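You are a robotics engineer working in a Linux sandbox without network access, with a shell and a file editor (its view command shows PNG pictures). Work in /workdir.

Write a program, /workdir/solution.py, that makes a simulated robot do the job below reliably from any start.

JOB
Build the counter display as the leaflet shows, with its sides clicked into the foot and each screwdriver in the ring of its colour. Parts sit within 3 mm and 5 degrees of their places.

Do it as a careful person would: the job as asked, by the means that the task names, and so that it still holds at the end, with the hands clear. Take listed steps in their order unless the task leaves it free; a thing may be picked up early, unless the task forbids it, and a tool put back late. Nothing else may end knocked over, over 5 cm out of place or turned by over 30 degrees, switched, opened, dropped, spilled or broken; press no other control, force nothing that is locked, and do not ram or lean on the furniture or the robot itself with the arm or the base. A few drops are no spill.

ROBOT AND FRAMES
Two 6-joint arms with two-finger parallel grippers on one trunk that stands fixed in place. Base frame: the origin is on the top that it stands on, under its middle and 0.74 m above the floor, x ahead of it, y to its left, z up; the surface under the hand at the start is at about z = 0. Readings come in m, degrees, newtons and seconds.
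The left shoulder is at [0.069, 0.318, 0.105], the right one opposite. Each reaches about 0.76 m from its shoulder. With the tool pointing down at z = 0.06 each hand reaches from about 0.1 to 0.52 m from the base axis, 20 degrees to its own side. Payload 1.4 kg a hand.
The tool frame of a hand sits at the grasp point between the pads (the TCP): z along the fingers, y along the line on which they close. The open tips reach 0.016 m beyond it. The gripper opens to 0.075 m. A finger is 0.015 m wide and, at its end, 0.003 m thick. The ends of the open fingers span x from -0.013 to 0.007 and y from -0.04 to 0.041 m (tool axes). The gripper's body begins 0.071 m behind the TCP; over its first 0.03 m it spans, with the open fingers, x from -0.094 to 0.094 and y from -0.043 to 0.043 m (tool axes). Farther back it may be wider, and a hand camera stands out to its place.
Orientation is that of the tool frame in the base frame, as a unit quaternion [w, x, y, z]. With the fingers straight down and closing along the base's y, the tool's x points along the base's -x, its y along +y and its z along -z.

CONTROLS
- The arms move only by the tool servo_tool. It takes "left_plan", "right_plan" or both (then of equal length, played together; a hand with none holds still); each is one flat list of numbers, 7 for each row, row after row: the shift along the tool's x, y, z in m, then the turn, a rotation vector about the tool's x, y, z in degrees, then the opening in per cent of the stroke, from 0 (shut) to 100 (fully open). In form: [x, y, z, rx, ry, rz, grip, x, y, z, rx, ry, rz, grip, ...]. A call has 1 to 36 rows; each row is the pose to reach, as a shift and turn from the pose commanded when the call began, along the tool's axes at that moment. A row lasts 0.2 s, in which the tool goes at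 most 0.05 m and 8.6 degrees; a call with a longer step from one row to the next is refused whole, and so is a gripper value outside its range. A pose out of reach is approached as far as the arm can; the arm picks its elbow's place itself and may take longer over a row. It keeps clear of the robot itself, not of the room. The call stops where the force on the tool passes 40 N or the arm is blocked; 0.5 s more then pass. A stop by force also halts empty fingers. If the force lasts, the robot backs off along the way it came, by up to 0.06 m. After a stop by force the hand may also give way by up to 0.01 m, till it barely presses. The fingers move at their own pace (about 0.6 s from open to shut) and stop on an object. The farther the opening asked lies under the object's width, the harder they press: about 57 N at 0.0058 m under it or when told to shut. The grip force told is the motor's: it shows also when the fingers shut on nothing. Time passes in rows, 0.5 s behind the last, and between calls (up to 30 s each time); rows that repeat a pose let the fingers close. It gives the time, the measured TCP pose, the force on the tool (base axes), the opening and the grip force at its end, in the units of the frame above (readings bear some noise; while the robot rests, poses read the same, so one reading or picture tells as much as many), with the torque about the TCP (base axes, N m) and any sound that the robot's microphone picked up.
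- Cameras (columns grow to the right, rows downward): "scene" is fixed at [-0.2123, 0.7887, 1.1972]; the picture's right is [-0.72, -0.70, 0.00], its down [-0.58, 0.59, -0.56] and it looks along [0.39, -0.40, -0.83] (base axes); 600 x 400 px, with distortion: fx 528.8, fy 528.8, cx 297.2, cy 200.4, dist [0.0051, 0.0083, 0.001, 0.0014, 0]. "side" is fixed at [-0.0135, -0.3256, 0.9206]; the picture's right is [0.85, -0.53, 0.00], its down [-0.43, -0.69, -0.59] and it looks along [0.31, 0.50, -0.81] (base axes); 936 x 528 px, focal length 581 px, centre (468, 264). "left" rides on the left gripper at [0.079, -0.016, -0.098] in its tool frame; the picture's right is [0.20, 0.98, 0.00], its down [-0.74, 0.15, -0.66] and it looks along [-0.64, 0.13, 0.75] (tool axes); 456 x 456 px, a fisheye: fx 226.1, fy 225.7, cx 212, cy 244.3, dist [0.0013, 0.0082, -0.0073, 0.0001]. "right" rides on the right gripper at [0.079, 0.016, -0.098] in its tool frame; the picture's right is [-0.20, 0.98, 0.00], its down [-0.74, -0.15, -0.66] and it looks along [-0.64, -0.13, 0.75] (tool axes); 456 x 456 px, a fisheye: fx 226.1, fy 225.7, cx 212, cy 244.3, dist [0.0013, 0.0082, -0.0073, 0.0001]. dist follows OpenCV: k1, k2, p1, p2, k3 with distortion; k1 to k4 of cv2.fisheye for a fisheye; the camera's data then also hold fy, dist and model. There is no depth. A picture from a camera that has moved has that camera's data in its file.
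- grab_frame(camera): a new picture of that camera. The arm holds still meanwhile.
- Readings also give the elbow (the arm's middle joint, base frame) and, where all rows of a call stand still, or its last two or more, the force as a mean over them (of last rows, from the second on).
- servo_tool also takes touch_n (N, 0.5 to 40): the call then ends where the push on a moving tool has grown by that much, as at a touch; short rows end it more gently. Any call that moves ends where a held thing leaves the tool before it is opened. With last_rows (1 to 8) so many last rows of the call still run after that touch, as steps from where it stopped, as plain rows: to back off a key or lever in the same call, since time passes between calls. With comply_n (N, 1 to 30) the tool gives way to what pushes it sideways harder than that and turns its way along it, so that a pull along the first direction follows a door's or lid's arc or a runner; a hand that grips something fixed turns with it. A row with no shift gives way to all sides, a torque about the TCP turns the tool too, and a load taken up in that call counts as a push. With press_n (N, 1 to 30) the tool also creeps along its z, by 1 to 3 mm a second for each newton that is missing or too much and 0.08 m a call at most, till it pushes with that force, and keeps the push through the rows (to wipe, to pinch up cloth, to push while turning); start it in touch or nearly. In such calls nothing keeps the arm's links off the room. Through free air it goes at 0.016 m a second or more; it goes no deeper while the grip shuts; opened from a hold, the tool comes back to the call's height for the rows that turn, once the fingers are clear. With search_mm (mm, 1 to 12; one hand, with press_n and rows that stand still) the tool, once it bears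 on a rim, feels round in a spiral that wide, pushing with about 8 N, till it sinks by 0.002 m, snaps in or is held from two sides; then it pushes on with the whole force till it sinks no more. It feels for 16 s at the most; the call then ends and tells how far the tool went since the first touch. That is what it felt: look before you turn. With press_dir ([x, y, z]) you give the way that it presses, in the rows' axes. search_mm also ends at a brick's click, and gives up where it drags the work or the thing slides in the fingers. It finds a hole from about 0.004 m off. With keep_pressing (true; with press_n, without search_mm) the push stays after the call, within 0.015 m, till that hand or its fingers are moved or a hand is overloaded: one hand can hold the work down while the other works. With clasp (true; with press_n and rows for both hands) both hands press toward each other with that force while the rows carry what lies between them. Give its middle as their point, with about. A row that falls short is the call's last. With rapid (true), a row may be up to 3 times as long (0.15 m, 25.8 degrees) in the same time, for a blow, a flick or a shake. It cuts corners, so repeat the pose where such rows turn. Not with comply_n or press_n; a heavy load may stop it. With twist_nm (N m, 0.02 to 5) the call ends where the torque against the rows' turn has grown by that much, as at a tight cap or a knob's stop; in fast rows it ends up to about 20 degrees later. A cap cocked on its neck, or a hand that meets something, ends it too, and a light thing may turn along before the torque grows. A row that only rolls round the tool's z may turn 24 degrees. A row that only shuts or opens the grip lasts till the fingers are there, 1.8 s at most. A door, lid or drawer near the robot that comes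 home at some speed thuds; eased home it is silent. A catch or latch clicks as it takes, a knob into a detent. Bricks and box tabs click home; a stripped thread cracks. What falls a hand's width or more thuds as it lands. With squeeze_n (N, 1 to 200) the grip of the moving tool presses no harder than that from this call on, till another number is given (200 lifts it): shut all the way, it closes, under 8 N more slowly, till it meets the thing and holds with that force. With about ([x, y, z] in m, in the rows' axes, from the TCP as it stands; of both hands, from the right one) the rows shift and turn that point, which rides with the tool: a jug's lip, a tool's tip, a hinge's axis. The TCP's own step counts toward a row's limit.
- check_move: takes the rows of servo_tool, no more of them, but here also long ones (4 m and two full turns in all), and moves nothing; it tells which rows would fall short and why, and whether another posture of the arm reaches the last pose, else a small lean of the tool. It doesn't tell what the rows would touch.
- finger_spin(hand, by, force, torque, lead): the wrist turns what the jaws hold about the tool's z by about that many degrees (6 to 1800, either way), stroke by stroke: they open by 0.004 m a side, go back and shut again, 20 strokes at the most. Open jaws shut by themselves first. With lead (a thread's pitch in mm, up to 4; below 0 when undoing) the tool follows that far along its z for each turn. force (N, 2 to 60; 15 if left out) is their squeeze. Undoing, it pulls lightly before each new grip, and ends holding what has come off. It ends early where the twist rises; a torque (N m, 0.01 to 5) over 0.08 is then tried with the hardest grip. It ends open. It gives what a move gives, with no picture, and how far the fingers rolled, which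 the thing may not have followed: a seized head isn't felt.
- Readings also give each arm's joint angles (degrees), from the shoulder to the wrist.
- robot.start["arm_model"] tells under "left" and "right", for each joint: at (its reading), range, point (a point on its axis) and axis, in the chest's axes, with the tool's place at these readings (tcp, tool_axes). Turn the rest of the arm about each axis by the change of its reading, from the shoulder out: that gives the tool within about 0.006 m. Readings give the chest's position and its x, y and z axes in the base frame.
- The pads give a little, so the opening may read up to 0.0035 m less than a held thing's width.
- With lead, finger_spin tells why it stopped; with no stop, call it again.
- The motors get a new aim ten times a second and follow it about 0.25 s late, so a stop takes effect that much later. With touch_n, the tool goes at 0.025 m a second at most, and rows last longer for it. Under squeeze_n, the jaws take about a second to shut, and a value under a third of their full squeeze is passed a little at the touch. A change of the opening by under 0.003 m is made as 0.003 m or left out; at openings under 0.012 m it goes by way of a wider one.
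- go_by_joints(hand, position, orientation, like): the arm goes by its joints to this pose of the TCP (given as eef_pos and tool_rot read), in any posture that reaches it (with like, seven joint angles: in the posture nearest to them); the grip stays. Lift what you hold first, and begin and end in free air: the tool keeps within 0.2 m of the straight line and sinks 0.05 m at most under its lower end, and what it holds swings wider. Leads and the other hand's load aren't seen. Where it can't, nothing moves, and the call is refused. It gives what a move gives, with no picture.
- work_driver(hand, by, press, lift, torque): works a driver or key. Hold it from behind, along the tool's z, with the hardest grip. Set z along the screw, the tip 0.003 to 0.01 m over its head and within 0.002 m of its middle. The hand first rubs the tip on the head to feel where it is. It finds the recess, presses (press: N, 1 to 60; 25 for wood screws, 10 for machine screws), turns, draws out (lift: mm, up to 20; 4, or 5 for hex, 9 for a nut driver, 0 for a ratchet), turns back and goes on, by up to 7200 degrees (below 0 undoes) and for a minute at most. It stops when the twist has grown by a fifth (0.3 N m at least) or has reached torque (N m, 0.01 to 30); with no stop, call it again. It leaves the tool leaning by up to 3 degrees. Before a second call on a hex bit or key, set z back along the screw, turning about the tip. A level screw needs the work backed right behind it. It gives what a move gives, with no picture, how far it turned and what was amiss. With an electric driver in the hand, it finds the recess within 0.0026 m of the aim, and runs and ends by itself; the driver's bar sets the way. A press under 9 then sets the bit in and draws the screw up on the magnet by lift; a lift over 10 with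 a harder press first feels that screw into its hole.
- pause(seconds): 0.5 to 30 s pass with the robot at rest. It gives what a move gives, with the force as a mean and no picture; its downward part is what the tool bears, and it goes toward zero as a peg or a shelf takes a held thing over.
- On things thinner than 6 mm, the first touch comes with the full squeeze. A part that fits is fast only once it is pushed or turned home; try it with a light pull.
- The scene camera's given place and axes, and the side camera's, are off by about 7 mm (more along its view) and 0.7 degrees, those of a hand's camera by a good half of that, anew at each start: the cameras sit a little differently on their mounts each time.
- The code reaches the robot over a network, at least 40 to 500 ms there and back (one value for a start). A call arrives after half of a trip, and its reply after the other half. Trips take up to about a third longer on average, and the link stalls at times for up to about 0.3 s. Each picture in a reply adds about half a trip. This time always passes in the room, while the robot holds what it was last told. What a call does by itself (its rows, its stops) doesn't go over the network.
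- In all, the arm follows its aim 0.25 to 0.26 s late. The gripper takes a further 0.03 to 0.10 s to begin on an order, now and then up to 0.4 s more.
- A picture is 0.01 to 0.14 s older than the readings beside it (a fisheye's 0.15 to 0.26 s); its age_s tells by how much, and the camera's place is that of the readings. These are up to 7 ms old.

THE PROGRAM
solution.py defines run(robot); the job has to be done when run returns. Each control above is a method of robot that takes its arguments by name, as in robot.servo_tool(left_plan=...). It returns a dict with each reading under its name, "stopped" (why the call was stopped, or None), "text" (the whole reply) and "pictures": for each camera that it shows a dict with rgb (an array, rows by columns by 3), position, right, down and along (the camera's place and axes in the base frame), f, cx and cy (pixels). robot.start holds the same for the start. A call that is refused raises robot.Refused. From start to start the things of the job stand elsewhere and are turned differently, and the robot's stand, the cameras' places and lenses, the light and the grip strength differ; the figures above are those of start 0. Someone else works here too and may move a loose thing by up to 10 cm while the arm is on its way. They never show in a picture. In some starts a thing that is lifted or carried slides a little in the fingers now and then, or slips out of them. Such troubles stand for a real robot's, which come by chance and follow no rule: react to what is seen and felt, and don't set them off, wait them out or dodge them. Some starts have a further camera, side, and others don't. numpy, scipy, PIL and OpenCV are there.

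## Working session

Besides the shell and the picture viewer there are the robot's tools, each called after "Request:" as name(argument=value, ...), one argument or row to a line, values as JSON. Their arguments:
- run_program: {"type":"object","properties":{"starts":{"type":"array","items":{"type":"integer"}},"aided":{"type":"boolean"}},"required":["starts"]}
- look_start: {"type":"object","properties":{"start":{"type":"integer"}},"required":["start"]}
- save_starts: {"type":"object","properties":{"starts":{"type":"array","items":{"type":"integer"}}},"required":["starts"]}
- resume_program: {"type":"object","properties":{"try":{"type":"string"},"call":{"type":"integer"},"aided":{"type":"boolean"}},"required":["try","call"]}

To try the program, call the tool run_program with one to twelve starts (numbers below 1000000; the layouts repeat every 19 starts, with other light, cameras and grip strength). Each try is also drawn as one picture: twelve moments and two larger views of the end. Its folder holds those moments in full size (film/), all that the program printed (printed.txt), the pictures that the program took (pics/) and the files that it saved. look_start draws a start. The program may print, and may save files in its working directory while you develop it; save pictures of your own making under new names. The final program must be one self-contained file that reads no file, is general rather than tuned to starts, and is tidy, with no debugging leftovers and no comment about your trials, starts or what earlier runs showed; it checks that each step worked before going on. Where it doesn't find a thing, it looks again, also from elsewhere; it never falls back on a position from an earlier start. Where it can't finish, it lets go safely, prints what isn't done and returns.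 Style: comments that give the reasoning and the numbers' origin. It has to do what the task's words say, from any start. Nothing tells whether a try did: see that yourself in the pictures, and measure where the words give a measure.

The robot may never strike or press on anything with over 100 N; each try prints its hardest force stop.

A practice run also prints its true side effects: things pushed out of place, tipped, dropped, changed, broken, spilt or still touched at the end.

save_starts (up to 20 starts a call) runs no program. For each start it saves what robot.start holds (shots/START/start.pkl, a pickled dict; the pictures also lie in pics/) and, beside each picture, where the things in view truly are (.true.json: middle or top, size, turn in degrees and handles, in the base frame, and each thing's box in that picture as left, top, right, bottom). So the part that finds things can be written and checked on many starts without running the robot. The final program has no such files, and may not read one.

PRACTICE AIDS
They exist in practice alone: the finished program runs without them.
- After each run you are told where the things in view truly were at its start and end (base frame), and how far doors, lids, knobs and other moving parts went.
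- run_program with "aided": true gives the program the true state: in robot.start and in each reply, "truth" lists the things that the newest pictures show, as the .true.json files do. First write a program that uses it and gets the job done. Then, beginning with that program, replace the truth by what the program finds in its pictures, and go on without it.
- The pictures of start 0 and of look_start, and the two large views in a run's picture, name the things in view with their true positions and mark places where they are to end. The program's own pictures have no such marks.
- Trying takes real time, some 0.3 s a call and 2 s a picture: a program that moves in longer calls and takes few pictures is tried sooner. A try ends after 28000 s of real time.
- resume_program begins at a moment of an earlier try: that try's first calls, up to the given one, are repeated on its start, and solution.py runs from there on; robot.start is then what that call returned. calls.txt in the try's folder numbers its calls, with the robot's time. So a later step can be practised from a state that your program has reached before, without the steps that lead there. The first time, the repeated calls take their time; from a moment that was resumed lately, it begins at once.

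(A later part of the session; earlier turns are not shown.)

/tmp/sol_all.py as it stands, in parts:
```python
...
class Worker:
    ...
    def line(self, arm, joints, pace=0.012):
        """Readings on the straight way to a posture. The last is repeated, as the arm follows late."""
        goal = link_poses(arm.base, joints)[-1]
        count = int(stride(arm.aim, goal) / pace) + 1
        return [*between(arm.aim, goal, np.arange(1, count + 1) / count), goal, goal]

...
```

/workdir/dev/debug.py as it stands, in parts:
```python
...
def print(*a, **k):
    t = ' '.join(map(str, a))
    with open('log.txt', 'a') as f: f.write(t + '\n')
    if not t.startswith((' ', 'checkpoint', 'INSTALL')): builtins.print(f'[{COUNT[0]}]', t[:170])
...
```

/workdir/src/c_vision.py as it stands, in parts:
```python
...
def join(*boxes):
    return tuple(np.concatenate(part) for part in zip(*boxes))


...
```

```bash
cd /workdir; cat > dev/score.py <<'P'
import numpy as np,sys
names="sign green orange rail2 red blue yellow rail3 sideL sideR".split()
G=np.array([(51,0,216.5),(-38,38,98),(-38,-38,98),(-38,0,81),(12,72,136),(12,0,136),(12,-72,136),(12,0,129),(0,110,102),(0,-110,102)],float)
def score(line):
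    v=line.split(); s=v[0]; v=np.array(v[1:],float)
    f=v[:2]; h0=v[2]+90; P=v[3:].reshape(10,3)
    best=None
    # the foot's turn is printed to a whole degree: take the one within that which fits the sides and rails
    for h in np.radians(np.linspace(h0-.5,h0+.5,11)):
        R=np.array([[np.cos(h),-np.sin(h)],[np.sin(h),np.cos(h)]])
        d=np.c_[(P[:,:2]-f)@R,P[:,2]]-G
        c=(d[[3,7,8,9]]**2).sum()
        if best is None or c<best[0]: best=(c,d)
    n=np.linalg.norm(best[1],axis=1)
    print(s,'worst %.1f mm (%s)'%(n.max(),names[n.argmax()]),' '.join('%s %.1f'%(a,b) for a,b in zip(names,n)))
for l in sys.stdin:
    if l.strip(): score(l)
P
python3 dev/score.py <<'E'
200 295 165 -90 345 165 216 256 203 98 256 127 98 257 165 81 307 237 136 306 164 136 306 92 136 307 165 129 295 275 102 295 55 102
201 319 -48 -72 367 -33 216 269 -22 98 292 -95 98 282 -59 81 307 25 136 328 -43 136 352 -112 136 329 -44 129 285 57 102 352 -153 102
202 336 272 -82 385 278 216 292 304 98 303 229 98 297 267 81 340 344 136 349 273 136 357 203 136 348 274 129 321 381 102 350 163 102
203 326 246 -90 377 247 216 288 284 98 289 209 98 288 246 81 337 318 136 337 247 136 338 175 136 338 246 129 326 356 102 327 136 102
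204 351 120 -92 401 118 216 314 160 98 311 85 98 313 122 81 365 193 136 362 121 136 360 49 136 363 120 129 354 230 102 348 10 102
205 331 259 -95 381 254 216 297 301 98 291 225 98 293 263 81 349 329 136 343 259 136 338 187 136 343 258 129 342 368 102 321 149 102
206 350 343 -94 400 339 216 314 383 98 309 307 98 312 345 81 366 413 136 362 342 136 356 271 136 362 342 129 357 453 102 343 233 102
207 346 87 -88 396 88 216 305 124 98 308 48 98 307 86 81 356 158 136 356 88 136 359 14 136 357 87 129 342 196 102 349 -23 102
208 331 -49 -99 380 -57 216 299 -6 98 286 -79 98 293 -43 81 352 20 136 341 -51 136 331 -123 136 342 -51 129 347 60 102 314 -158 102
209 331 159 -79 381 169 216 288 188 98 302 114 98 294 152 81 328 232 136 342 162 136 356 91 136 343 162 129 310 267 102 353 51 102
210 326 371 -96 376 364 216 292 411 98 283 336 98 288 374 81 345 442 136 336 369 136 329 297 136 337 369 129 338 480 102 314 261 102
211 330 325 -94 380 321 216 295 366 98 289 291 98 292 328 81 348 396 136 343 323 136 338 252 136 343 323 129 338 435 102 322 215 102
212 351 159 -95 401 154 216 315 200 98 309 125 98 312 162 81 369 230 136 362 157 136 358 87 136 363 158 129 360 269 102 341 49 102
213 337 365 -85 387 369 216 296 399 98 304 323 98 299 361 81 341 437 136 348 366 136 356 293 136 349 366 129 327 474 102 348 255 102
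E
for s in 205 213; do cat runs/072_start$s/printed.txt; done; grep -c -i "snap\|click" runs/07[12]_start*/calls.txt; head -c 1500 runs/072_start213/calls.txt
```

```text
200 worst 1.4 mm (blue) sign 1.1 green 1.0 orange 1.0 rail2 0.0 red 0.0 blue 1.4 yellow 1.4 rail3 0.0 sideL 0.0 sideR 0.0
201 worst 2.8 mm (blue) sign 0.9 green 2.6 orange 2.5 rail2 1.0 red 1.7 blue 2.8 yellow 1.0 rail3 1.5 sideL 0.6 sideR 0.5
202 worst 1.9 mm (red) sign 1.8 green 1.5 orange 0.5 rail2 1.3 red 1.9 blue 1.3 yellow 0.9 rail3 0.4 sideL 0.5 sideR 0.5
203 worst 1.4 mm (orange) sign 1.0 green 0.2 orange 1.4 rail2 0.1 red 0.7 blue 1.4 yellow 1.0 rail3 0.0 sideL 0.4 sideR 0.6
204 worst 2.1 mm (orange) sign 1.2 green 1.0 orange 2.1 rail2 0.9 red 1.4 blue 1.7 yellow 1.6 rail3 0.3 sideL 0.1 sideR 0.1
205 worst 2.1 mm (yellow) sign 0.9 green 0.6 orange 1.5 rail2 0.4 red 1.0 blue 1.2 yellow 2.1 rail3 0.2 sideL 0.7 sideR 0.7
206 worst 1.6 mm (yellow) sign 1.3 green 0.6 orange 0.8 rail2 0.4 red 1.2 blue 0.2 yellow 1.6 rail3 0.2 sideL 0.2 sideR 0.2
207 worst 2.1 mm (blue) sign 1.3 green 1.8 orange 1.2 rail2 1.0 red 1.4 blue 2.1 yellow 1.9 rail3 1.1 sideL 1.1 sideR 0.5
208 worst 2.6 mm (orange) sign 1.6 green 0.3 orange 2.6 rail2 0.5 red 1.7 blue 1.9 yellow 1.5 rail3 0.9 sideL 0.5 sideR 0.6
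209 worst 1.9 mm (green) sign 0.5 green 1.9 orange 1.0 rail2 0.5 red 0.8 blue 1.0 yellow 0.8 rail3 0.7 sideL 0.4 sideR 0.6
210 worst 2.1 mm (blue) sign 1.7 green 1.9 orange 1.7 rail2 1.1 red 1.0 blue 2.1 yellow 1.6 rail3 1.2 sideL 0.4 sideR 0.7
211 worst 1.5 mm (blue) sign 1.0 green 0.3 orange 1.2 rail2 0.2 red 0.8 blue 1.5 yellow 1.3 rail3 1.5 sideL 0.3 sideR 0.3
212 worst 1.4 mm (yellow) sign 1.2 green 1.4 orange 1.1 rail2 1.2 red 0.3 blue 1.4 yellow 1.4 rail3 0.1 sideL 0.6 sideR 0.7
213 worst 1.5 mm (yellow) sign 1.3 green 0.5 orange 1.3 rail2 0.4 red 1.3 blue 1.0 yellow 1.5 rail3 0.2 sideL 0.7 sideR 0.7
face_front: the left arm was stopped: a pose is out of its reach
The display is built.
install: the left arm was stopped: stopped in row 7 (left hand): the held thing left the tool; the commanded pose is now the measured one
The display is built.
runs/071_start200/calls.txt:0
runs/071_start201/calls.txt:0
runs/072_start202/calls.txt:0
runs/072_start203/calls.txt:0
runs/072_start204/calls.txt:0
runs/072_start205/calls.txt:0
runs/072_start206/calls.txt:0
runs/072_start207/calls.txt:0
runs/072_start208/calls.txt:0
runs/072_start209/calls.txt:0
runs/072_start210/calls.txt:0
runs/072_start211/calls.txt:0
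runs/072_start212/calls.txt:0
runs/072_start213/calls.txt:0
1 3.2 s servo_tool
2 7.8 s servo_tool
3 10.6 s servo_tool
4 14.2 s servo_tool
5 15.1 s servo_tool
6 15.8 s servo_tool
7 15.9 s grab_frame
8 16.6 s grab_frame
9 22.0 s servo_tool
10 22.1 s grab_frame
11 27.4 s servo_tool
12 27.5 s grab_frame
13 35.2 s servo_tool
14 36.0 s servo_tool
15 36.0 s grab_frame
16 42.2 s servo_tool
17 42.3 s grab_frame
18 48.5 s servo_tool
19 48.6 s grab_frame
20 52.2 s servo_tool
21 52.3 s grab_frame
22 56.2 s servo_tool
23 60.1 s servo_tool
24 60.2 s grab_frame
25 63.4 s servo_tool
26 63.5 s grab_frame
27 69.8 s servo_tool
28 70.8 s servo_tool
29 70.9 s grab_frame
30 78.3 s servo_tool
31 80.9 s servo_tool
32 91.4 s servo_tool
33 92.6 s servo_tool
34 92.7 s grab_frame
35 104.7 s servo_tool
36 111.3 s servo_tool
37 112.7 s servo_tool
38 112.8 s grab_frame
39 117.0 s servo_tool
40 117.0 s grab_frame
41 120.7 s servo_tool
42 120.8 s grab_frame
43 123.6 s servo_tool
44 124.8 s servo_tool
45 126.8 s servo_tool
46 126.9 s grab_frame
47 133.6 s servo_tool
48 142.3 s servo_tool
49 148.1 s servo_tool
50 150.1 s servo_tool
51 150.2 s grab_frame
52 151.0 s grab_frame
53 154.5 s servo_tool
54 154.6 s grab_frame
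55 155.2 s grab_frame
56 157.4 s servo_tool
57 158.7 s servo_tool
58 159.9 s servo_tool
59 162.3 s servo_tool
60 162.4 s grab_frame
61 162.9 s grab_frame
62 166.2 s servo_tool
63 167.9 s servo_tool
64 170.2 s servo_tool
65 172.2 s servo_tool
66 176.4 s servo_tool
67 177.6 s servo_tool
68 179.8 s servo_tool
69 179.9 s grab_frame
70 180.4 s grab_frame
71 18
```

View /workdir/runs/072_start213/film.png

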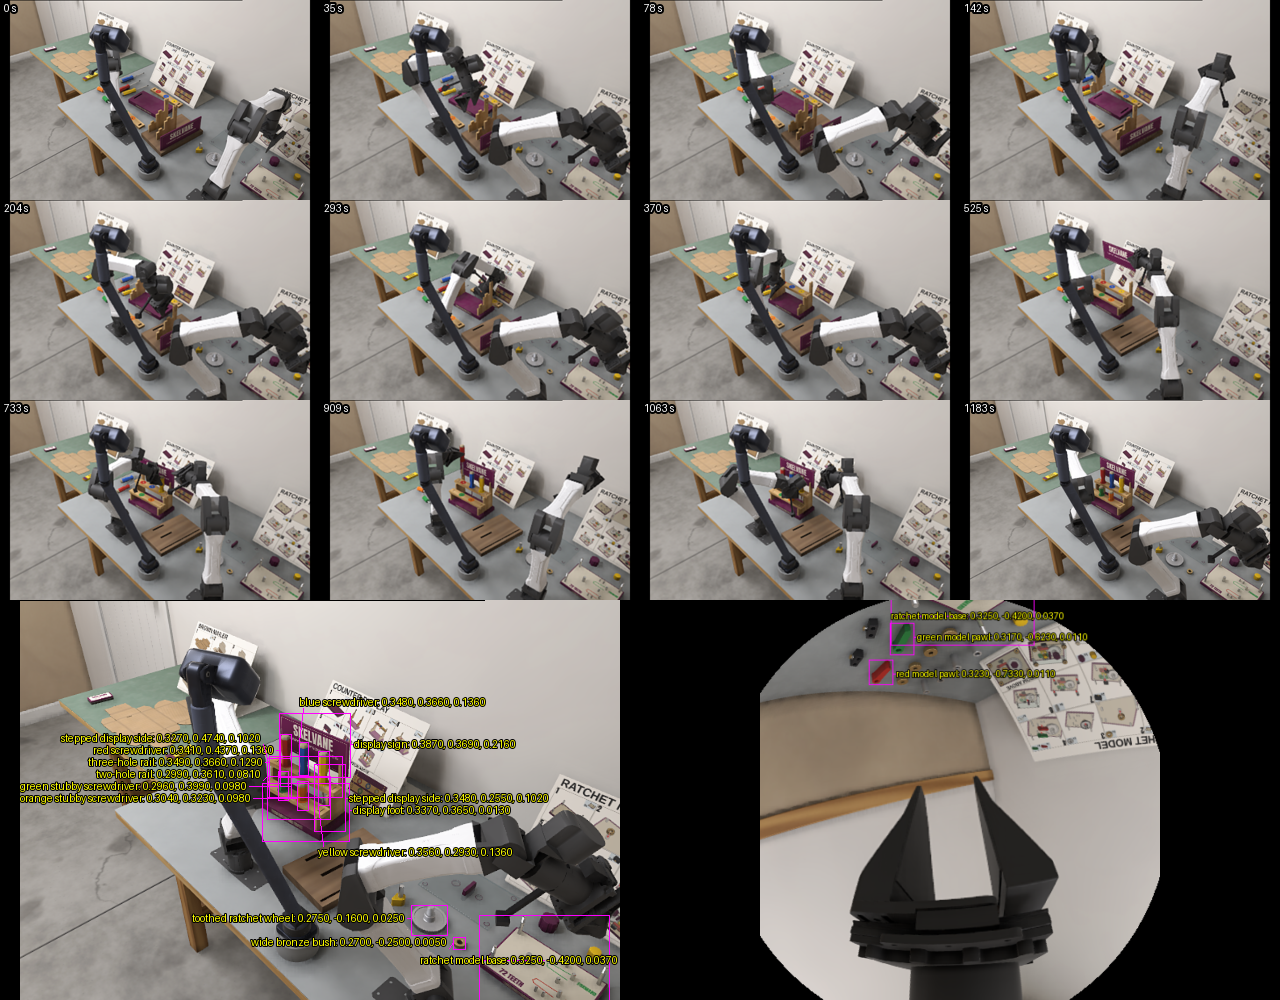

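Request:
run_program(
  starts=[214,215,216,217,218,219,220,221,222,223,224,225],
)

```text
start 214: the program ran to its end; ended at 1141 s after 492 calls; force stops 0; side effects: none; picture: runs/073_start214/film.png
truly, at the start (base frame, m): display foot middle [0.338, 0.181, 0.013], turned -93.0 degrees; display sign middle [0.354, -0.192, 0.06], turned -5.0 degrees; green stubby screwdriver middle [0.208, 0.299, 0.013], turned 0.0 degrees; orange stubby screwdriver middle [0.15, 0.445, 0.013], turned 16.0 degrees; two-hole rail middle [0.098, 0.157, 0.007], turned 171.0 degrees; red screwdriver middle [0.384, 0.421, 0.013], turned 94.0 degrees; blue screwdriver middle [0.464, 0.501, 0.013], turned 97.0 degrees; yellow screwdriver middle [0.394, 0.354, 0.013], turned 90.0 degrees; three-hole rail middle [0.458, 0.153, 0.007], turned -95.0 degrees; stepped display side middle [0.327, -0.048, 0.101], turned -95.0 degrees; stepped display side middle [0.32, -0.118, 0.101], turned -95.0 degrees; clear model cover middle [0.425, -0.37, 0.012], turned -90.0 degrees; yellow selector cam middle [0.265, -0.273, 0.029], turned -20.0 degrees; toothed ratchet wheel middle [0.275, -0.36, 0.025], turned -90.0 degrees; slotted panel rest middle [0.36, -0.122, 0.013], turned -95.0 degrees; wide bronze bush middle [0.27, -0.45, 0.005], turned -90.0 degrees
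truly, at the end (base frame, m): display foot middle [0.338, 0.181, 0.013], turned -93.0 degrees; display sign middle [0.389, 0.179, 0.216], turned 87.0 degrees; green stubby screwdriver middle [0.302, 0.22, 0.098], turned -73.0 degrees; orange stubby screwdriver middle [0.297, 0.146, 0.098], turned -95.0 degrees; two-hole rail middle [0.3, 0.183, 0.081], turned -93.0 degrees; red screwdriver middle [0.353, 0.253, 0.136], turned -131.0 degrees; blue screwdriver middle [0.349, 0.181, 0.136], turned -63.0 degrees; yellow screwdriver middle [0.345, 0.109, 0.136], turned 79.0 degrees; three-hole rail middle [0.35, 0.181, 0.129], turned -93.0 degrees; stepped display side middle [0.343, 0.291, 0.102], turned -92.0 degrees; stepped display side middle [0.333, 0.071, 0.102], turned -92.0 degrees; wide bronze bush middle [0.27, -0.45, 0.005], turned -90.0 degrees; toothed ratchet wheel middle [0.275, -0.36, 0.025], turned -90.0 degrees; ratchet model base middle [0.325, -0.62, 0.037], turned -90.0 degrees; yellow selector cam middle [0.265, -0.273, 0.029], turned -20.0 degrees; yellow bit holder carton middle [0.245, 0.71, 0.008], turned 5.0 degrees
truly, parts that move: brown mailer right inner wall turns from 90 (shut) to 0 (open) degrees: -0 at the start, -0 to -0 on the way, -0 at the end; brown mailer right wall top turns from 90 (shut) to 0 (open) degrees: -0 at the start, -0 to -0 on the way, -0 at the end
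install: the left arm was stopped: stopped in row 13 (left hand): the held thing left the tool; the commanded pose is now the measured one
The display is built.

start 215: the program ran to its end; ended at 1315 s after 587 calls; force stops 0; side effects: none; picture: runs/073_start215/film.png
truly, at the start (base frame, m): display foot middle [0.359, 0.34, 0.013], turned -89.0 degrees; display sign middle [0.338, 0.008, 0.06], turned -12.0 degrees; green stubby screwdriver middle [0.127, 0.471, 0.013], turned -30.0 degrees; orange stubby screwdriver middle [0.134, 0.679, 0.013], turned 31.0 degrees; two-hole rail middle [0.232, 0.379, 0.007], turned 91.0 degrees; red screwdriver middle [0.413, 0.619, 0.013], turned 84.0 degrees; blue screwdriver middle [0.417, 0.708, 0.013], turned 101.0 degrees; yellow screwdriver middle [0.38, 0.532, 0.013], turned 84.0 degrees; three-hole rail middle [0.468, 0.344, 0.007], turned -90.0 degrees; stepped display side middle [0.329, 0.153, 0.101], turned -102.0 degrees; stepped display side middle [0.314, 0.085, 0.101], turned -102.0 degrees; clear model cover middle [0.425, -0.17, 0.012], turned -90.0 degrees; wide bronze bush middle [0.27, -0.25, 0.005], turned -90.0 degrees; ratchet model base middle [0.325, -0.42, 0.037], turned -90.0 degrees; toothed ratchet wheel middle [0.275, -0.16, 0.025], turned -90.0 degrees; display leaflet middle [0.624, 0.365, 0.133], turned -90.0 degrees
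truly, at the end (base frame, m): display foot middle [0.359, 0.34, 0.013], turned -89.0 degrees; display sign middle [0.409, 0.34, 0.216], turned -89.0 degrees; green stubby screwdriver middle [0.319, 0.379, 0.098], turned -111.0 degrees; orange stubby screwdriver middle [0.32, 0.303, 0.098], turned -121.0 degrees; two-hole rail middle [0.32, 0.34, 0.081], turned -89.0 degrees; red screwdriver middle [0.369, 0.413, 0.136], turned -117.0 degrees; blue screwdriver middle [0.37, 0.341, 0.136], turned -119.0 degrees; yellow screwdriver middle [0.371, 0.268, 0.136], turned -139.0 degrees; three-hole rail middle [0.37, 0.34, 0.129], turned -89.0 degrees; stepped display side middle [0.358, 0.45, 0.102], turned -89.0 degrees; stepped display side middle [0.36, 0.23, 0.102], turned -89.0 degrees; ratchet model base middle [0.325, -0.42, 0.037], turned -90.0 degrees; green model pawl middle [0.317, -0.623, 0.011], turned -82.0 degrees; wide bronze bush middle [0.27, -0.25, 0.005], turned -90.0 degrees; red model pawl middle [0.323, -0.733, 0.011], turned -98.0 degrees; toothed ratchet wheel middle [0.275, -0.16, 0.025], turned -90.0 degrees
truly, parts that move: brown mailer right inner wall turns from 90 (shut) to 0 (open) degrees: -0 at the start, -0 to -0 on the way, -0 at the end
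The display is built.

start 216: the program ran to its end; ended at 1095 s after 502 calls; force stops 0; side effects: none; picture: runs/073_start216/film.png
truly, at the start (base frame, m): display foot middle [0.313, -0.057, 0.013], turned -85.0 degrees; display sign middle [0.329, -0.392, 0.06], turned 3.0 degrees; green stubby screwdriver middle [0.199, 0.163, 0.013], turned -29.0 degrees; orange stubby screwdriver middle [0.208, 0.284, 0.013], turned -14.0 degrees; two-hole rail middle [0.12, -0.043, 0.007], turned -93.0 degrees; red screwdriver middle [0.371, 0.212, 0.013], turned 92.0 degrees; blue screwdriver middle [0.486, 0.292, 0.013], turned 98.0 degrees; yellow screwdriver middle [0.371, 0.161, 0.013], turned 89.0 degrees; three-hole rail middle [0.457, -0.016, 0.007], turned -85.0 degrees; stepped display side middle [0.283, -0.255, 0.101], turned -87.0 degrees; stepped display side middle [0.286, -0.324, 0.101], turned -87.0 degrees; slotted panel rest middle [0.326, -0.322, 0.013], turned -87.0 degrees; yellow selector cam middle [0.265, -0.473, 0.029], turned -20.0 degrees; green grease tin middle [0.395, 0.52, 0.008], turned -90.0 degrees; yellow bit holder carton middle [0.245, 0.51, 0.008], turned 5.0 degrees; clear model cover middle [0.425, -0.57, 0.012], turned -90.0 degrees
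truly, at the end (base frame, m): display foot middle [0.313, -0.057, 0.013], turned -85.0 degrees; display sign middle [0.363, -0.052, 0.216], turned 95.0 degrees; green stubby screwdriver middle [0.271, -0.022, 0.098], turned -115.0 degrees; orange stubby screwdriver middle [0.277, -0.097, 0.098], turned -118.0 degrees; two-hole rail middle [0.274, -0.06, 0.081], turned -85.0 degrees; red screwdriver middle [0.318, 0.015, 0.136], turned -76.0 degrees; blue screwdriver middle [0.323, -0.055, 0.136], turned -158.0 degrees; yellow screwdriver middle [0.329, -0.128, 0.136], turned -82.0 degrees; three-hole rail middle [0.324, -0.056, 0.129], turned -85.0 degrees; stepped display side middle [0.304, 0.052, 0.102], turned -86.0 degrees; stepped display side middle [0.322, -0.167, 0.102], turned -85.0 degrees; yellow selector cam middle [0.265, -0.473, 0.029], turned -20.0 degrees; toothed ratchet wheel middle [0.275, -0.56, 0.025], turned -90.0 degrees; yellow bit holder carton middle [0.245, 0.51, 0.008], turned 5.0 degrees; brown mailer right inner wall middle [0.25, 0.629, 0.002], turned to -0.0 degrees (shut 90.0, open 0.0); wide bronze bush middle [0.27, -0.65, 0.005], turned -90.0 degrees
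truly, parts that move: brown mailer right inner wall turns from 90 (shut) to 0 (open) degrees: -0 at the start, -0 to -0 on the way, -0 at the end; brown mailer right wall top turns from 90 (shut) to 0 (open) degrees: -0 at the start, -0 to -0 on the way, -0 at the end; brown mailer right front ear turns from 90 (shut) to 0 (open) degrees: -0 at the start, -0 to -0 on the way, -0 at the end; brown mailer right outer wall turns from 90 (shut) to 0 (open) degrees: -0 at the start, -0 to -0 on the way, -0 at the end
install: the blue driver is not where it was
The display is built.

start 217: the program ran to its end; ended at 1255 s after 472 calls; force stops 0; side effects: none; picture: runs/073_start217/film.png
truly, at the start (base frame, m): display foot middle [0.324, 0.364, 0.013], turned -83.0 degrees; display sign middle [0.317, 0.031, 0.06], turned 9.0 degrees; green stubby screwdriver middle [0.227, 0.57, 0.013], turned -10.0 degrees; orange stubby screwdriver middle [0.234, 0.697, 0.013], turned 5.0 degrees; two-hole rail middle [0.092, 0.485, 0.007], turned -66.0 degrees; red screwdriver middle [0.387, 0.621, 0.013], turned 98.0 degrees; blue screwdriver middle [0.373, 0.704, 0.013], turned 93.0 degrees; yellow screwdriver middle [0.386, 0.554, 0.013], turned 95.0 degrees; three-hole rail middle [0.46, 0.356, 0.007], turned -84.0 degrees; stepped display side middle [0.256, 0.163, 0.101], turned -81.0 degrees; stepped display side middle [0.266, 0.094, 0.101], turned -81.0 degrees; clear model cover middle [0.425, -0.17, 0.012], turned -90.0 degrees; wide bronze bush middle [0.27, -0.25, 0.005], turned -90.0 degrees; ratchet model base middle [0.325, -0.42, 0.037], turned -90.0 degrees; display leaflet middle [0.611, 0.328, 0.133], turned -92.0 degrees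; toothed ratchet wheel middle [0.275, -0.16, 0.025], turned -90.0 degrees
truly, at the end (base frame, m): display foot middle [0.324, 0.364, 0.013], turned -83.0 degrees; display sign middle [0.317, 0.031, 0.06], turned 9.0 degrees; green stubby screwdriver middle [0.227, 0.57, 0.013], turned -10.0 degrees; orange stubby screwdriver middle [0.234, 0.697, 0.013], turned 5.0 degrees; two-hole rail middle [0.092, 0.485, 0.007], turned -66.0 degrees; red screwdriver middle [0.387, 0.621, 0.013], turned 98.0 degrees; blue screwdriver middle [0.373, 0.704, 0.013], turned 93.0 degrees; yellow screwdriver middle [0.386, 0.554, 0.013], turned 95.0 degrees; three-hole rail middle [0.482, 0.376, 0.007], turned -85.0 degrees; stepped display side middle [0.31, 0.473, 0.102], turned -83.0 degrees; stepped display side middle [0.338, 0.255, 0.102], turned -82.0 degrees; ratchet model base middle [0.325, -0.42, 0.037], turned -90.0 degrees; green model pawl middle [0.317, -0.623, 0.011], turned -82.0 degrees; wide bronze bush middle [0.27, -0.25, 0.005], turned -90.0 degrees; red model pawl middle [0.323, -0.733, 0.011], turned -98.0 degrees; toothed ratchet wheel middle [0.275, -0.16, 0.025], turned -90.0 degrees
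install: the left arm was stopped: stopped in row 6 (left hand): the held thing left the tool; the commanded pose is now the measured one
install: the three-hole rail is nowhere to be seen
install: the three-hole rail is nowhere to be seen
install: the three-hole rail is nowhere to be seen
install: the three-hole rail is nowhere to be seen
install: the three-hole rail is nowhere to be seen
install: the three-hole rail is nowhere to be seen
install: the three-hole rail is nowhere to be seen
Not done: three-hole rail, two-hole rail, sign, yellow driver, blue driver, red driver, orange driver, green driver

start 218: the program ran to its end; ended at 1245 s after 530 calls; force stops 0; side effects: none; picture: runs/073_start218/film.png
truly, at the start (base frame, m): display foot middle [0.309, -0.05, 0.013], turned -82.0 degrees; display sign middle [0.335, -0.399, 0.06], turned 3.0 degrees; green stubby screwdriver middle [0.236, 0.167, 0.013], turned -5.0 degrees; orange stubby screwdriver middle [0.157, 0.2, 0.013], turned 30.0 degrees; two-hole rail middle [0.131, -0.006, 0.007], turned -73.0 degrees; red screwdriver middle [0.396, 0.214, 0.013], turned 85.0 degrees; blue screwdriver middle [0.391, 0.29, 0.013], turned 98.0 degrees; yellow screwdriver middle [0.401, 0.143, 0.013], turned 90.0 degrees; three-hole rail middle [0.452, -0.04, 0.007], turned -89.0 degrees; stepped display side middle [0.288, -0.261, 0.101], turned -87.0 degrees; stepped display side middle [0.292, -0.331, 0.101], turned -87.0 degrees; slotted panel rest middle [0.332, -0.329, 0.013], turned -87.0 degrees; yellow selector cam middle [0.265, -0.473, 0.029], turned -20.0 degrees; green grease tin middle [0.395, 0.52, 0.008], turned -90.0 degrees; yellow bit holder carton middle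 [0.245, 0.51, 0.008], turned 5.0 degrees; clear model cover middle [0.425, -0.57, 0.012], turned -90.0 degrees
truly, at the end (base frame, m): display foot middle [0.309, -0.05, 0.013], turned -82.0 degrees; display sign middle [0.359, -0.043, 0.216], turned 98.0 degrees; green stubby screwdriver middle [0.265, -0.016, 0.098], turned -114.0 degrees; orange stubby screwdriver middle [0.276, -0.093, 0.098], turned -124.0 degrees; two-hole rail middle [0.271, -0.054, 0.081], turned -82.0 degrees; red screwdriver middle [0.31, 0.024, 0.136], turned -141.0 degrees; blue screwdriver middle [0.321, -0.047, 0.136], turned -81.0 degrees; yellow screwdriver middle [0.331, -0.119, 0.136], turned 45.0 degrees; three-hole rail middle [0.321, -0.048, 0.129], turned -82.0 degrees; stepped display side middle [0.295, 0.059, 0.102], turned -83.0 degrees; stepped display side middle [0.324, -0.159, 0.102], turned -82.0 degrees; yellow selector cam middle [0.265, -0.473, 0.029], turned -20.0 degrees; yellow bit holder carton middle [0.245, 0.51, 0.008], turned 5.0 degrees; toothed ratchet wheel middle [0.275, -0.56, 0.025], turned -90.0 degrees; brown mailer right inner wall middle [0.25, 0.629, 0.002], turned to -0.0 degrees (shut 90.0, open 0.0); brown mailer right wall top middle [0.25, 0.66, 0.002], turned to -0.0 degrees (shut 90.0, open 0.0)
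truly, parts that move: brown mailer right inner wall turns from 90 (shut) to 0 (open) degrees: -0 at the start, -0 to -0 on the way, -0 at the end; brown mailer right wall top turns from 90 (shut) to 0 (open) degrees: -0 at the start, -0 to -0 on the way, -0 at the end; brown mailer right front ear turns from 90 (shut) to 0 (open) degrees: -0 at the start, -0 to -0 on the way, -0 at the end; brown mailer right outer wall turns from 90 (shut) to 0 (open) degrees: -0 at the start, -0 to -0 on the way, -0 at the end
install: the left arm was stopped: stopped in row 5 (left hand): the held thing left the tool; the commanded pose is now the measured one
The display is built.

start 219: the program ran to its end; ended at 1425 s after 590 calls; force stops 0; side effects: none; picture: runs/073_start219/film.png
truly, at the start (base frame, m): display foot middle [0.295, 0.165, 0.013], turned -90.0 degrees; display sign middle [0.323, -0.206, 0.06], turned 0.0 degrees; green stubby screwdriver middle [0.178, 0.378, 0.013], turned -4.0 degrees; orange stubby screwdriver middle [0.181, 0.497, 0.013], turned -3.0 degrees; two-hole rail middle [0.159, 0.177, 0.007], turned -96.0 degrees; red screwdriver middle [0.321, 0.411, 0.013], turned 95.0 degrees; blue screwdriver middle [0.42, 0.497, 0.013], turned 80.0 degrees; yellow screwdriver middle [0.325, 0.355, 0.013], turned 91.0 degrees; three-hole rail middle [0.401, 0.129, 0.007], turned 88.0 degrees; stepped display side middle [0.283, -0.066, 0.101], turned -90.0 degrees; stepped display side middle [0.283, -0.136, 0.101], turned -90.0 degrees; yellow bit holder carton middle [0.195, 0.71, 0.008], turned 5.0 degrees; clear model cover middle [0.375, -0.37, 0.012], turned -90.0 degrees; green grease tin middle [0.345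, 0.72, 0.008], turned -90.0 degrees; slotted panel rest middle [0.323, -0.136, 0.013], turned -90.0 degrees; yellow selector cam middle [0.215, -0.273, 0.029], turned -20.0 degrees
truly, at the end (base frame, m): display foot middle [0.295, 0.165, 0.013], turned -90.0 degrees; display sign middle [0.345, 0.164, 0.216], turned 90.0 degrees; green stubby screwdriver middle [0.257, 0.203, 0.098], turned -81.0 degrees; orange stubby screwdriver middle [0.256, 0.127, 0.098], turned -99.0 degrees; two-hole rail middle [0.257, 0.165, 0.081], turned -90.0 degrees; red screwdriver middle [0.307, 0.236, 0.136], turned -142.0 degrees; blue screwdriver middle [0.306, 0.165, 0.136], turned -68.0 degrees; yellow screwdriver middle [0.306, 0.092, 0.136], turned -64.0 degrees; three-hole rail middle [0.307, 0.165, 0.129], turned -90.0 degrees; stepped display side middle [0.295, 0.275, 0.102], turned -90.0 degrees; stepped display side middle [0.295, 0.055, 0.102], turned -90.0 degrees; wide bronze bush middle [0.22, -0.45, 0.005], turned -90.0 degrees; toothed ratchet wheel middle [0.225, -0.36, 0.025], turned -90.0 degrees; ratchet model base middle [0.275, -0.62, 0.037], turned -90.0 degrees; yellow bit holder carton middle [0.195, 0.71, 0.008], turned 5.0 degrees; clear model cover middle [0.375, -0.37, 0.012], turned -90.0 degrees
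truly, parts that move: brown mailer right inner wall turns from 90 (shut) to 0 (open) degrees: -0 at the start, -0 to -0 on the way, -0 at the end
install: the yellow driver jams
The display is built.

start 220: the program ran to its end; ended at 1381 s after 484 calls; force stops 0; side effects: none; picture: runs/073_start220/film.png
truly, at the start (base frame, m): display foot middle [0.319, -0.048, 0.013], turned -72.0 degrees; display sign middle [0.36, -0.386, 0.06], turned -2.0 degrees; green stubby screwdriver middle [0.156, 0.169, 0.013], turned -15.0 degrees; orange stubby screwdriver middle [0.251, 0.27, 0.013], turned -29.0 degrees; two-hole rail middle [0.153, -0.036, 0.007], turned 102.0 degrees; red screwdriver middle [0.404, 0.225, 0.013], turned 94.0 degrees; blue screwdriver middle [0.459, 0.312, 0.013], turned 81.0 degrees; yellow screwdriver middle [0.37, 0.164, 0.013], turned 90.0 degrees; three-hole rail middle [0.47, -0.008, 0.007], turned -89.0 degrees; stepped display side middle [0.325, -0.25, 0.101], turned -92.0 degrees; stepped display side middle [0.323, -0.315, 0.101], turned -92.0 degrees; slotted panel rest middle [0.363, -0.317, 0.013], turned -92.0 degrees; yellow selector cam middle [0.265, -0.473, 0.029], turned -20.0 degrees; green grease tin middle [0.395, 0.52, 0.008], turned -90.0 degrees; yellow bit holder carton middle [0.245, 0.51, 0.008], turned 5.0 degrees; clear model cover middle [0.425, -0.57, 0.012], turned -90.0 degrees
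truly, at the end (base frame, m): display foot middle [0.319, -0.048, 0.013], turned -72.0 degrees; display sign middle [0.367, -0.033, 0.216], turned 108.0 degrees; green stubby screwdriver middle [0.271, -0.024, 0.098], turned -164.0 degrees; orange stubby screwdriver middle [0.292, -0.095, 0.098], turned -105.0 degrees; two-hole rail middle [0.282, -0.059, 0.081], turned -72.0 degrees; red screwdriver middle [0.309, 0.026, 0.136], turned -84.0 degrees; blue screwdriver middle [0.33, -0.044, 0.136], turned -92.0 degrees; yellow screwdriver middle [0.351, -0.112, 0.136], turned -97.0 degrees; three-hole rail middle [0.33, -0.044, 0.129], turned -73.0 degrees; stepped display side middle [0.285, 0.057, 0.102], turned -73.0 degrees; stepped display side middle [0.352, -0.153, 0.102], turned -73.0 degrees; yellow selector cam middle [0.265, -0.473, 0.029], turned -20.0 degrees; yellow bit holder carton middle [0.245, 0.51, 0.008], turned 5.0 degrees; toothed ratchet wheel middle [0.275, -0.56, 0.025], turned -90.0 degrees; brown mailer right inner wall middle [0.25, 0.629, 0.002], turned to -0.0 degrees (shut 90.0, open 0.0); brown mailer right wall top middle [0.25, 0.66, 0.002], turned to -0.0 degrees (shut 90.0, open 0.0)
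truly, parts that move: brown mailer right inner wall turns from 90 (shut) to 0 (open) degrees: -0 at the start, -0 to -0 on the way, -0 at the end; brown mailer right wall top turns from 90 (shut) to 0 (open) degrees: -0 at the start, -0 to -0 on the way, -0 at the end; brown mailer right front ear turns from 90 (shut) to 0 (open) degrees: -0 at the start, -0 to -0 on the way, -0 at the end; brown mailer right outer wall turns from 90 (shut) to 0 (open) degrees: -0 at the start, -0 to -0 on the way, -0 at the end
The display is built.

start 221: the program ran to its end; ended at 1305 s after 533 calls; force stops 0; side effects: none; picture: runs/073_start221/film.png
truly, at the start (base frame, m): display foot middle [0.336, 0.272, 0.013], turned -82.0 degrees; display sign middle [0.243, -0.081, 0.06], turned 0.0 degrees; green stubby screwdriver middle [0.13, 0.425, 0.013], turned -23.0 degrees; orange stubby screwdriver middle [0.193, 0.544, 0.013], turned 19.0 degrees; two-hole rail middle [0.202, 0.238, 0.007], turned -89.0 degrees; red screwdriver middle [0.376, 0.531, 0.013], turned 89.0 degrees; blue screwdriver middle [0.393, 0.589, 0.013], turned 85.0 degrees; yellow screwdriver middle [0.405, 0.468, 0.013], turned 95.0 degrees; three-hole rail middle [0.471, 0.24, 0.007], turned -89.0 degrees; stepped display side middle [0.203, 0.059, 0.101], turned -90.0 degrees; stepped display side middle [0.203, -0.011, 0.101], turned -90.0 degrees; clear model cover middle [0.425, -0.27, 0.012], turned -90.0 degrees; toothed ratchet wheel middle [0.275, -0.26, 0.025], turned -90.0 degrees; wide bronze bush middle [0.27, -0.35, 0.005], turned -90.0 degrees; yellow selector cam middle [0.265, -0.173, 0.029], turned -20.0 degrees; display leaflet middle [0.616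, 0.215, 0.133], turned -89.0 degrees
truly, at the end (base frame, m): display foot middle [0.336, 0.272, 0.013], turned -82.0 degrees; display sign middle [0.386, 0.278, 0.216], turned -82.0 degrees; green stubby screwdriver middle [0.293, 0.304, 0.098], turned -55.0 degrees; orange stubby screwdriver middle [0.302, 0.23, 0.098], turned -76.0 degrees; two-hole rail middle [0.298, 0.267, 0.081], turned -82.0 degrees; red screwdriver middle [0.337, 0.346, 0.136], turned -111.0 degrees; blue screwdriver middle [0.348, 0.275, 0.136], turned -121.0 degrees; yellow screwdriver middle [0.357, 0.204, 0.136], turned -77.0 degrees; three-hole rail middle [0.347, 0.274, 0.129], turned -82.0 degrees; stepped display side middle [0.321, 0.381, 0.102], turned -82.0 degrees; stepped display side middle [0.35, 0.163, 0.102], turned -82.0 degrees; ratchet model base middle [0.325, -0.52, 0.037], turned -90.0 degrees; wide bronze bush middle [0.27, -0.35, 0.005], turned -90.0 degrees; toothed ratchet wheel middle [0.275, -0.26, 0.025], turned -90.0 degrees; green model pawl middle [0.317, -0.723, 0.011], turned -82.0 degrees; clear model cover middle [0.425, -0.27, 0.012], turned -90.0 degrees
truly, parts that move: brown mailer right inner wall turns from 90 (shut) to 0 (open) degrees: -0 at the start, -0 to -0 on the way, -0 at the end
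install: the right arm was held up 16 mm from its aim
The display is built.

start 222: the program ran to its end; ended at 1395 s after 565 calls; force stops 0; side effects: none; picture: runs/073_start222/film.png
truly, at the start (base frame, m): display foot middle [0.326, 0.246, 0.013], turned -90.0 degrees; display sign middle [0.303, -0.102, 0.06], turned 3.0 degrees; green stubby screwdriver middle [0.181, 0.433, 0.013], turned 3.0 degrees; orange stubby screwdriver middle [0.167, 0.562, 0.013], turned -15.0 degrees; two-hole rail middle [0.176, 0.23, 0.007], turned -78.0 degrees; red screwdriver middle [0.366, 0.51, 0.013], turned 90.0 degrees; blue screwdriver middle [0.461, 0.584, 0.013], turned 104.0 degrees; yellow screwdriver middle [0.372, 0.438, 0.013], turned 94.0 degrees; three-hole rail middle [0.452, 0.267, 0.007], turned 91.0 degrees; stepped display side middle [0.254, 0.035, 0.101], turned -87.0 degrees; stepped display side middle [0.258, -0.035, 0.101], turned -87.0 degrees; clear model cover middle [0.425, -0.27, 0.012], turned -90.0 degrees; toothed ratchet wheel middle [0.275, -0.26, 0.025], turned -90.0 degrees; wide bronze bush middle [0.27, -0.35, 0.005], turned -90.0 degrees; yellow selector cam middle [0.265, -0.173, 0.029], turned -20.0 degrees; yellow bit holder carton middle [0.245, 0.81, 0.008], turned 5.0 degrees
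truly, at the end (base frame, m): display foot middle [0.326, 0.246, 0.013], turned -90.0 degrees; display sign middle [0.377, 0.246, 0.216], turned -90.0 degrees; green stubby screwdriver middle [0.287, 0.285, 0.098], turned -130.0 degrees; orange stubby screwdriver middle [0.288, 0.209, 0.098], turned -81.0 degrees; two-hole rail middle [0.288, 0.247, 0.081], turned -90.0 degrees; red screwdriver middle [0.337, 0.319, 0.136], turned -133.0 degrees; blue screwdriver middle [0.337, 0.247, 0.136], turned -152.0 degrees; yellow screwdriver middle [0.338, 0.176, 0.136], turned -92.0 degrees; three-hole rail middle [0.338, 0.247, 0.129], turned -90.0 degrees; stepped display side middle [0.326, 0.356, 0.102], turned -90.0 degrees; stepped display side middle [0.327, 0.136, 0.102], turned -90.0 degrees; ratchet model base middle [0.325, -0.52, 0.037], turned -90.0 degrees; wide bronze bush middle [0.27, -0.35, 0.005], turned -90.0 degrees; toothed ratchet wheel middle [0.275, -0.26, 0.025], turned -90.0 degrees; green model pawl middle [0.317, -0.723, 0.011], turned -82.0 degrees; clear model cover middle [0.425, -0.27, 0.012], turned -90.0 degrees
install: out of the left arm's reach
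install: out of the left arm's reach
The display is built.

start 223: the program ran to its end; ended at 1550 s after 606 calls; force stops 0; side effects: none; picture: runs/073_start223/film.png
truly, at the start (base frame, m): display foot middle [0.351, 0.12, 0.013], turned -92.0 degrees; display sign middle [0.309, -0.253, 0.06], turned 3.0 degrees; green stubby screwdriver middle [0.208, 0.296, 0.013], turned -17.0 degrees; orange stubby screwdriver middle [0.132, 0.444, 0.013], turned 3.0 degrees; two-hole rail middle [0.208, 0.092, 0.007], turned -76.0 degrees; red screwdriver middle [0.382, 0.372, 0.013], turned 93.0 degrees; blue screwdriver middle [0.375, 0.449, 0.013], turned 100.0 degrees; yellow screwdriver middle [0.382, 0.321, 0.013], turned 91.0 degrees; three-hole rail middle [0.465, 0.115, 0.007], turned -90.0 degrees; stepped display side middle [0.261, -0.116, 0.101], turned -87.0 degrees; stepped display side middle [0.265, -0.186, 0.101], turned -87.0 degrees; yellow selector cam middle [0.265, -0.323, 0.029], turned -20.0 degrees; clear model cover middle [0.425, -0.42, 0.012], turned -90.0 degrees; slotted panel rest middle [0.305, -0.183, 0.013], turned -87.0 degrees; toothed ratchet wheel middle [0.275, -0.41, 0.025], turned -90.0 degrees; display leaflet middle [0.603, 0.138, 0.133], turned -89.0 degrees
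truly, at the end (base frame, m): display foot middle [0.351, 0.12, 0.013], turned -92.0 degrees; display sign middle [0.401, 0.118, 0.216], turned 88.0 degrees; green stubby screwdriver middle [0.315, 0.158, 0.098], turned -91.0 degrees; orange stubby screwdriver middle [0.313, 0.082, 0.098], turned -104.0 degrees; two-hole rail middle [0.313, 0.121, 0.081], turned -92.0 degrees; red screwdriver middle [0.366, 0.191, 0.136], turned 88.0 degrees; blue screwdriver middle [0.363, 0.12, 0.136], turned -61.0 degrees; yellow screwdriver middle [0.362, 0.048, 0.136], turned -90.0 degrees; three-hole rail middle [0.363, 0.119, 0.129], turned -92.0 degrees; stepped display side middle [0.354, 0.23, 0.102], turned -91.0 degrees; stepped display side middle [0.348, 0.01, 0.102], turned -92.0 degrees; wide bronze bush middle [0.27, -0.5, 0.005], turned -90.0 degrees; toothed ratchet wheel middle [0.275, -0.41, 0.025], turned -90.0 degrees; yellow selector cam middle [0.265, -0.323, 0.029], turned -20.0 degrees; clear model cover middle [0.425, -0.42, 0.012], turned -90.0 degrees; yellow bit holder carton middle [0.245, 0.66, 0.008], turned 5.0 degrees
truly, parts that move: brown mailer right inner wall turns from 90 (shut) to 0 (open) degrees: -0 at the start, -0 to -0 on the way, -0 at the end; brown mailer right wall top turns from 90 (shut) to 0 (open) degrees: -0 at the start, -0 to -0 on the way, -0 at the end
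install: the left arm was stopped: stopped in row 7 (left hand): the held thing left the tool; the commanded pose is now the measured one
The display is built.

start 224: the program ran to its end; ended at 1215 s after 516 calls; force stops 0; side effects: none; picture: runs/073_start224/film.png
truly, at the start (base frame, m): display foot middle [0.331, 0.259, 0.013], turned -95.0 degrees; display sign middle [0.325, -0.119, 0.06], turned -1.0 degrees; green stubby screwdriver middle [0.153, 0.468, 0.013], turned -18.0 degrees; orange stubby screwdriver middle [0.23, 0.577, 0.013], turned -8.0 degrees; two-hole rail middle [0.196, 0.218, 0.007], turned -81.0 degrees; red screwdriver middle [0.384, 0.523, 0.013], turned 94.0 degrees; blue screwdriver middle [0.415, 0.61, 0.013], turned 85.0 degrees; yellow screwdriver middle [0.385, 0.454, 0.013], turned 88.0 degrees; three-hole rail middle [0.458, 0.198, 0.007], turned -89.0 degrees; stepped display side middle [0.287, 0.021, 0.101], turned -91.0 degrees; stepped display side middle [0.286, -0.049, 0.101], turned -91.0 degrees; clear model cover middle [0.425, -0.27, 0.012], turned -90.0 degrees; toothed ratchet wheel middle [0.275, -0.26, 0.025], turned -90.0 degrees; wide bronze bush middle [0.27, -0.35, 0.005], turned -90.0 degrees; yellow selector cam middle [0.265, -0.173, 0.029], turned -20.0 degrees; yellow bit holder carton middle [0.245, 0.81, 0.008], turned 5.0 degrees
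truly, at the end (base frame, m): display foot middle [0.331, 0.259, 0.013], turned -95.0 degrees; display sign middle [0.382, 0.253, 0.216], turned -95.0 degrees; green stubby screwdriver middle [0.298, 0.3, 0.098], turned -126.0 degrees; orange stubby screwdriver middle [0.291, 0.225, 0.098], turned -75.0 degrees; two-hole rail middle [0.294, 0.262, 0.081], turned -96.0 degrees; red screwdriver middle [0.349, 0.331, 0.136], turned -135.0 degrees; blue screwdriver middle [0.342, 0.258, 0.136], turned -146.0 degrees; yellow screwdriver middle [0.335, 0.187, 0.136], turned -147.0 degrees; three-hole rail middle [0.343, 0.258, 0.129], turned -95.0 degrees; stepped display side middle [0.342, 0.368, 0.102], turned -95.0 degrees; stepped display side middle [0.321, 0.149, 0.102], turned -95.0 degrees; ratchet model base middle [0.325, -0.52, 0.037], turned -90.0 degrees; wide bronze bush middle [0.27, -0.35, 0.005], turned -90.0 degrees; toothed ratchet wheel middle [0.275, -0.26, 0.025], turned -90.0 degrees; green model pawl middle [0.317, -0.723, 0.011], turned -82.0 degrees; clear model cover middle [0.425, -0.27, 0.012], turned -90.0 degrees
truly, parts that move: brown mailer right inner wall turns from 90 (shut) to 0 (open) degrees: -0 at the start, -0 to -0 on the way, -0 at the end; brown mailer right wall top turns from 90 (shut) to 0 (open) degrees: -0 at the start, -0 to -0 on the way, -0 at the end
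The display is built.

start 225: the program ran to its end; ended at 1222 s after 539 calls; force stops 0; side effects: none; picture: runs/073_start225/film.png
truly, at the start (base frame, m): display foot middle [0.35, 0.343, 0.013], turned -94.0 degrees; display sign middle [0.367, 0.009, 0.06], turned 12.0 degrees; green stubby screwdriver middle [0.194, 0.553, 0.013], turned -10.0 degrees; orange stubby screwdriver middle [0.148, 0.678, 0.013], turned -13.0 degrees; two-hole rail middle [0.202, 0.347, 0.007], turned -75.0 degrees; red screwdriver middle [0.381, 0.617, 0.013], turned 88.0 degrees; blue screwdriver middle [0.383, 0.672, 0.013], turned 92.0 degrees; yellow screwdriver middle [0.369, 0.539, 0.013], turned 95.0 degrees; three-hole rail middle [0.478, 0.36, 0.007], turned -94.0 degrees; stepped display side middle [0.298, 0.137, 0.101], turned -78.0 degrees; stepped display side middle [0.313, 0.069, 0.101], turned -78.0 degrees; clear model cover middle [0.425, -0.17, 0.012], turned -90.0 degrees; wide bronze bush middle [0.27, -0.25, 0.005], turned -90.0 degrees; ratchet model base middle [0.325, -0.42, 0.037], turned -90.0 degrees; toothed ratchet wheel middle [0.275, -0.16, 0.025], turned -90.0 degrees; display leaflet middle [0.624, 0.365, 0.133], turned -90.0 degrees
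truly, at the end (base frame, m): display foot middle [0.35, 0.343, 0.013], turned -94.0 degrees; display sign middle [0.4, 0.34, 0.216], turned -94.0 degrees; green stubby screwdriver middle [0.315, 0.383, 0.098], turned -96.0 degrees; orange stubby screwdriver middle [0.309, 0.308, 0.098], turned -125.0 degrees; two-hole rail middle [0.312, 0.345, 0.081], turned -94.0 degrees; red screwdriver middle [0.365, 0.414, 0.136], turned -126.0 degrees; blue screwdriver middle [0.361, 0.343, 0.136], turned -133.0 degrees; yellow screwdriver middle [0.356, 0.271, 0.136], turned -43.0 degrees; three-hole rail middle [0.362, 0.343, 0.129], turned -94.0 degrees; stepped display side middle [0.357, 0.453, 0.102], turned -94.0 degrees; stepped display side middle [0.343, 0.233, 0.102], turned -93.0 degrees; ratchet model base middle [0.325, -0.42, 0.037], turned -90.0 degrees; green model pawl middle [0.317, -0.623, 0.011], turned -82.0 degrees; wide bronze bush middle [0.27, -0.25, 0.005], turned -90.0 degrees; red model pawl middle [0.323, -0.733, 0.011], turned -98.0 degrees; toothed ratchet wheel middle [0.275, -0.16, 0.025], turned -90.0 degrees
truly, parts that move: brown mailer right inner wall turns from 90 (shut) to 0 (open) degrees: -0 at the start, -0 to -0 on the way, -0 at the end
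The display is built.
```

```bash
cd /workdir; grep -v "servo_tool$\|grab_frame$" runs/072_start213/calls.txt | head; ls runs/072_start213/pics | wc -l; ls runs/072_start213/pics | head -8; ls runs/072_start213/film
```

```text
340
000_left.json
000_left.png
000_right.json
000_right.png
000_scene.json
000_scene.png
000_side.json
000_side.png
00_0s.png
01_35s.png
02_78s.png
03_142s.png
04_204s.png
05_293s.png
06_370s.png
07_525s.png
08_733s.png
09_909s.png
10_1063s.png
11_1183s.png
```

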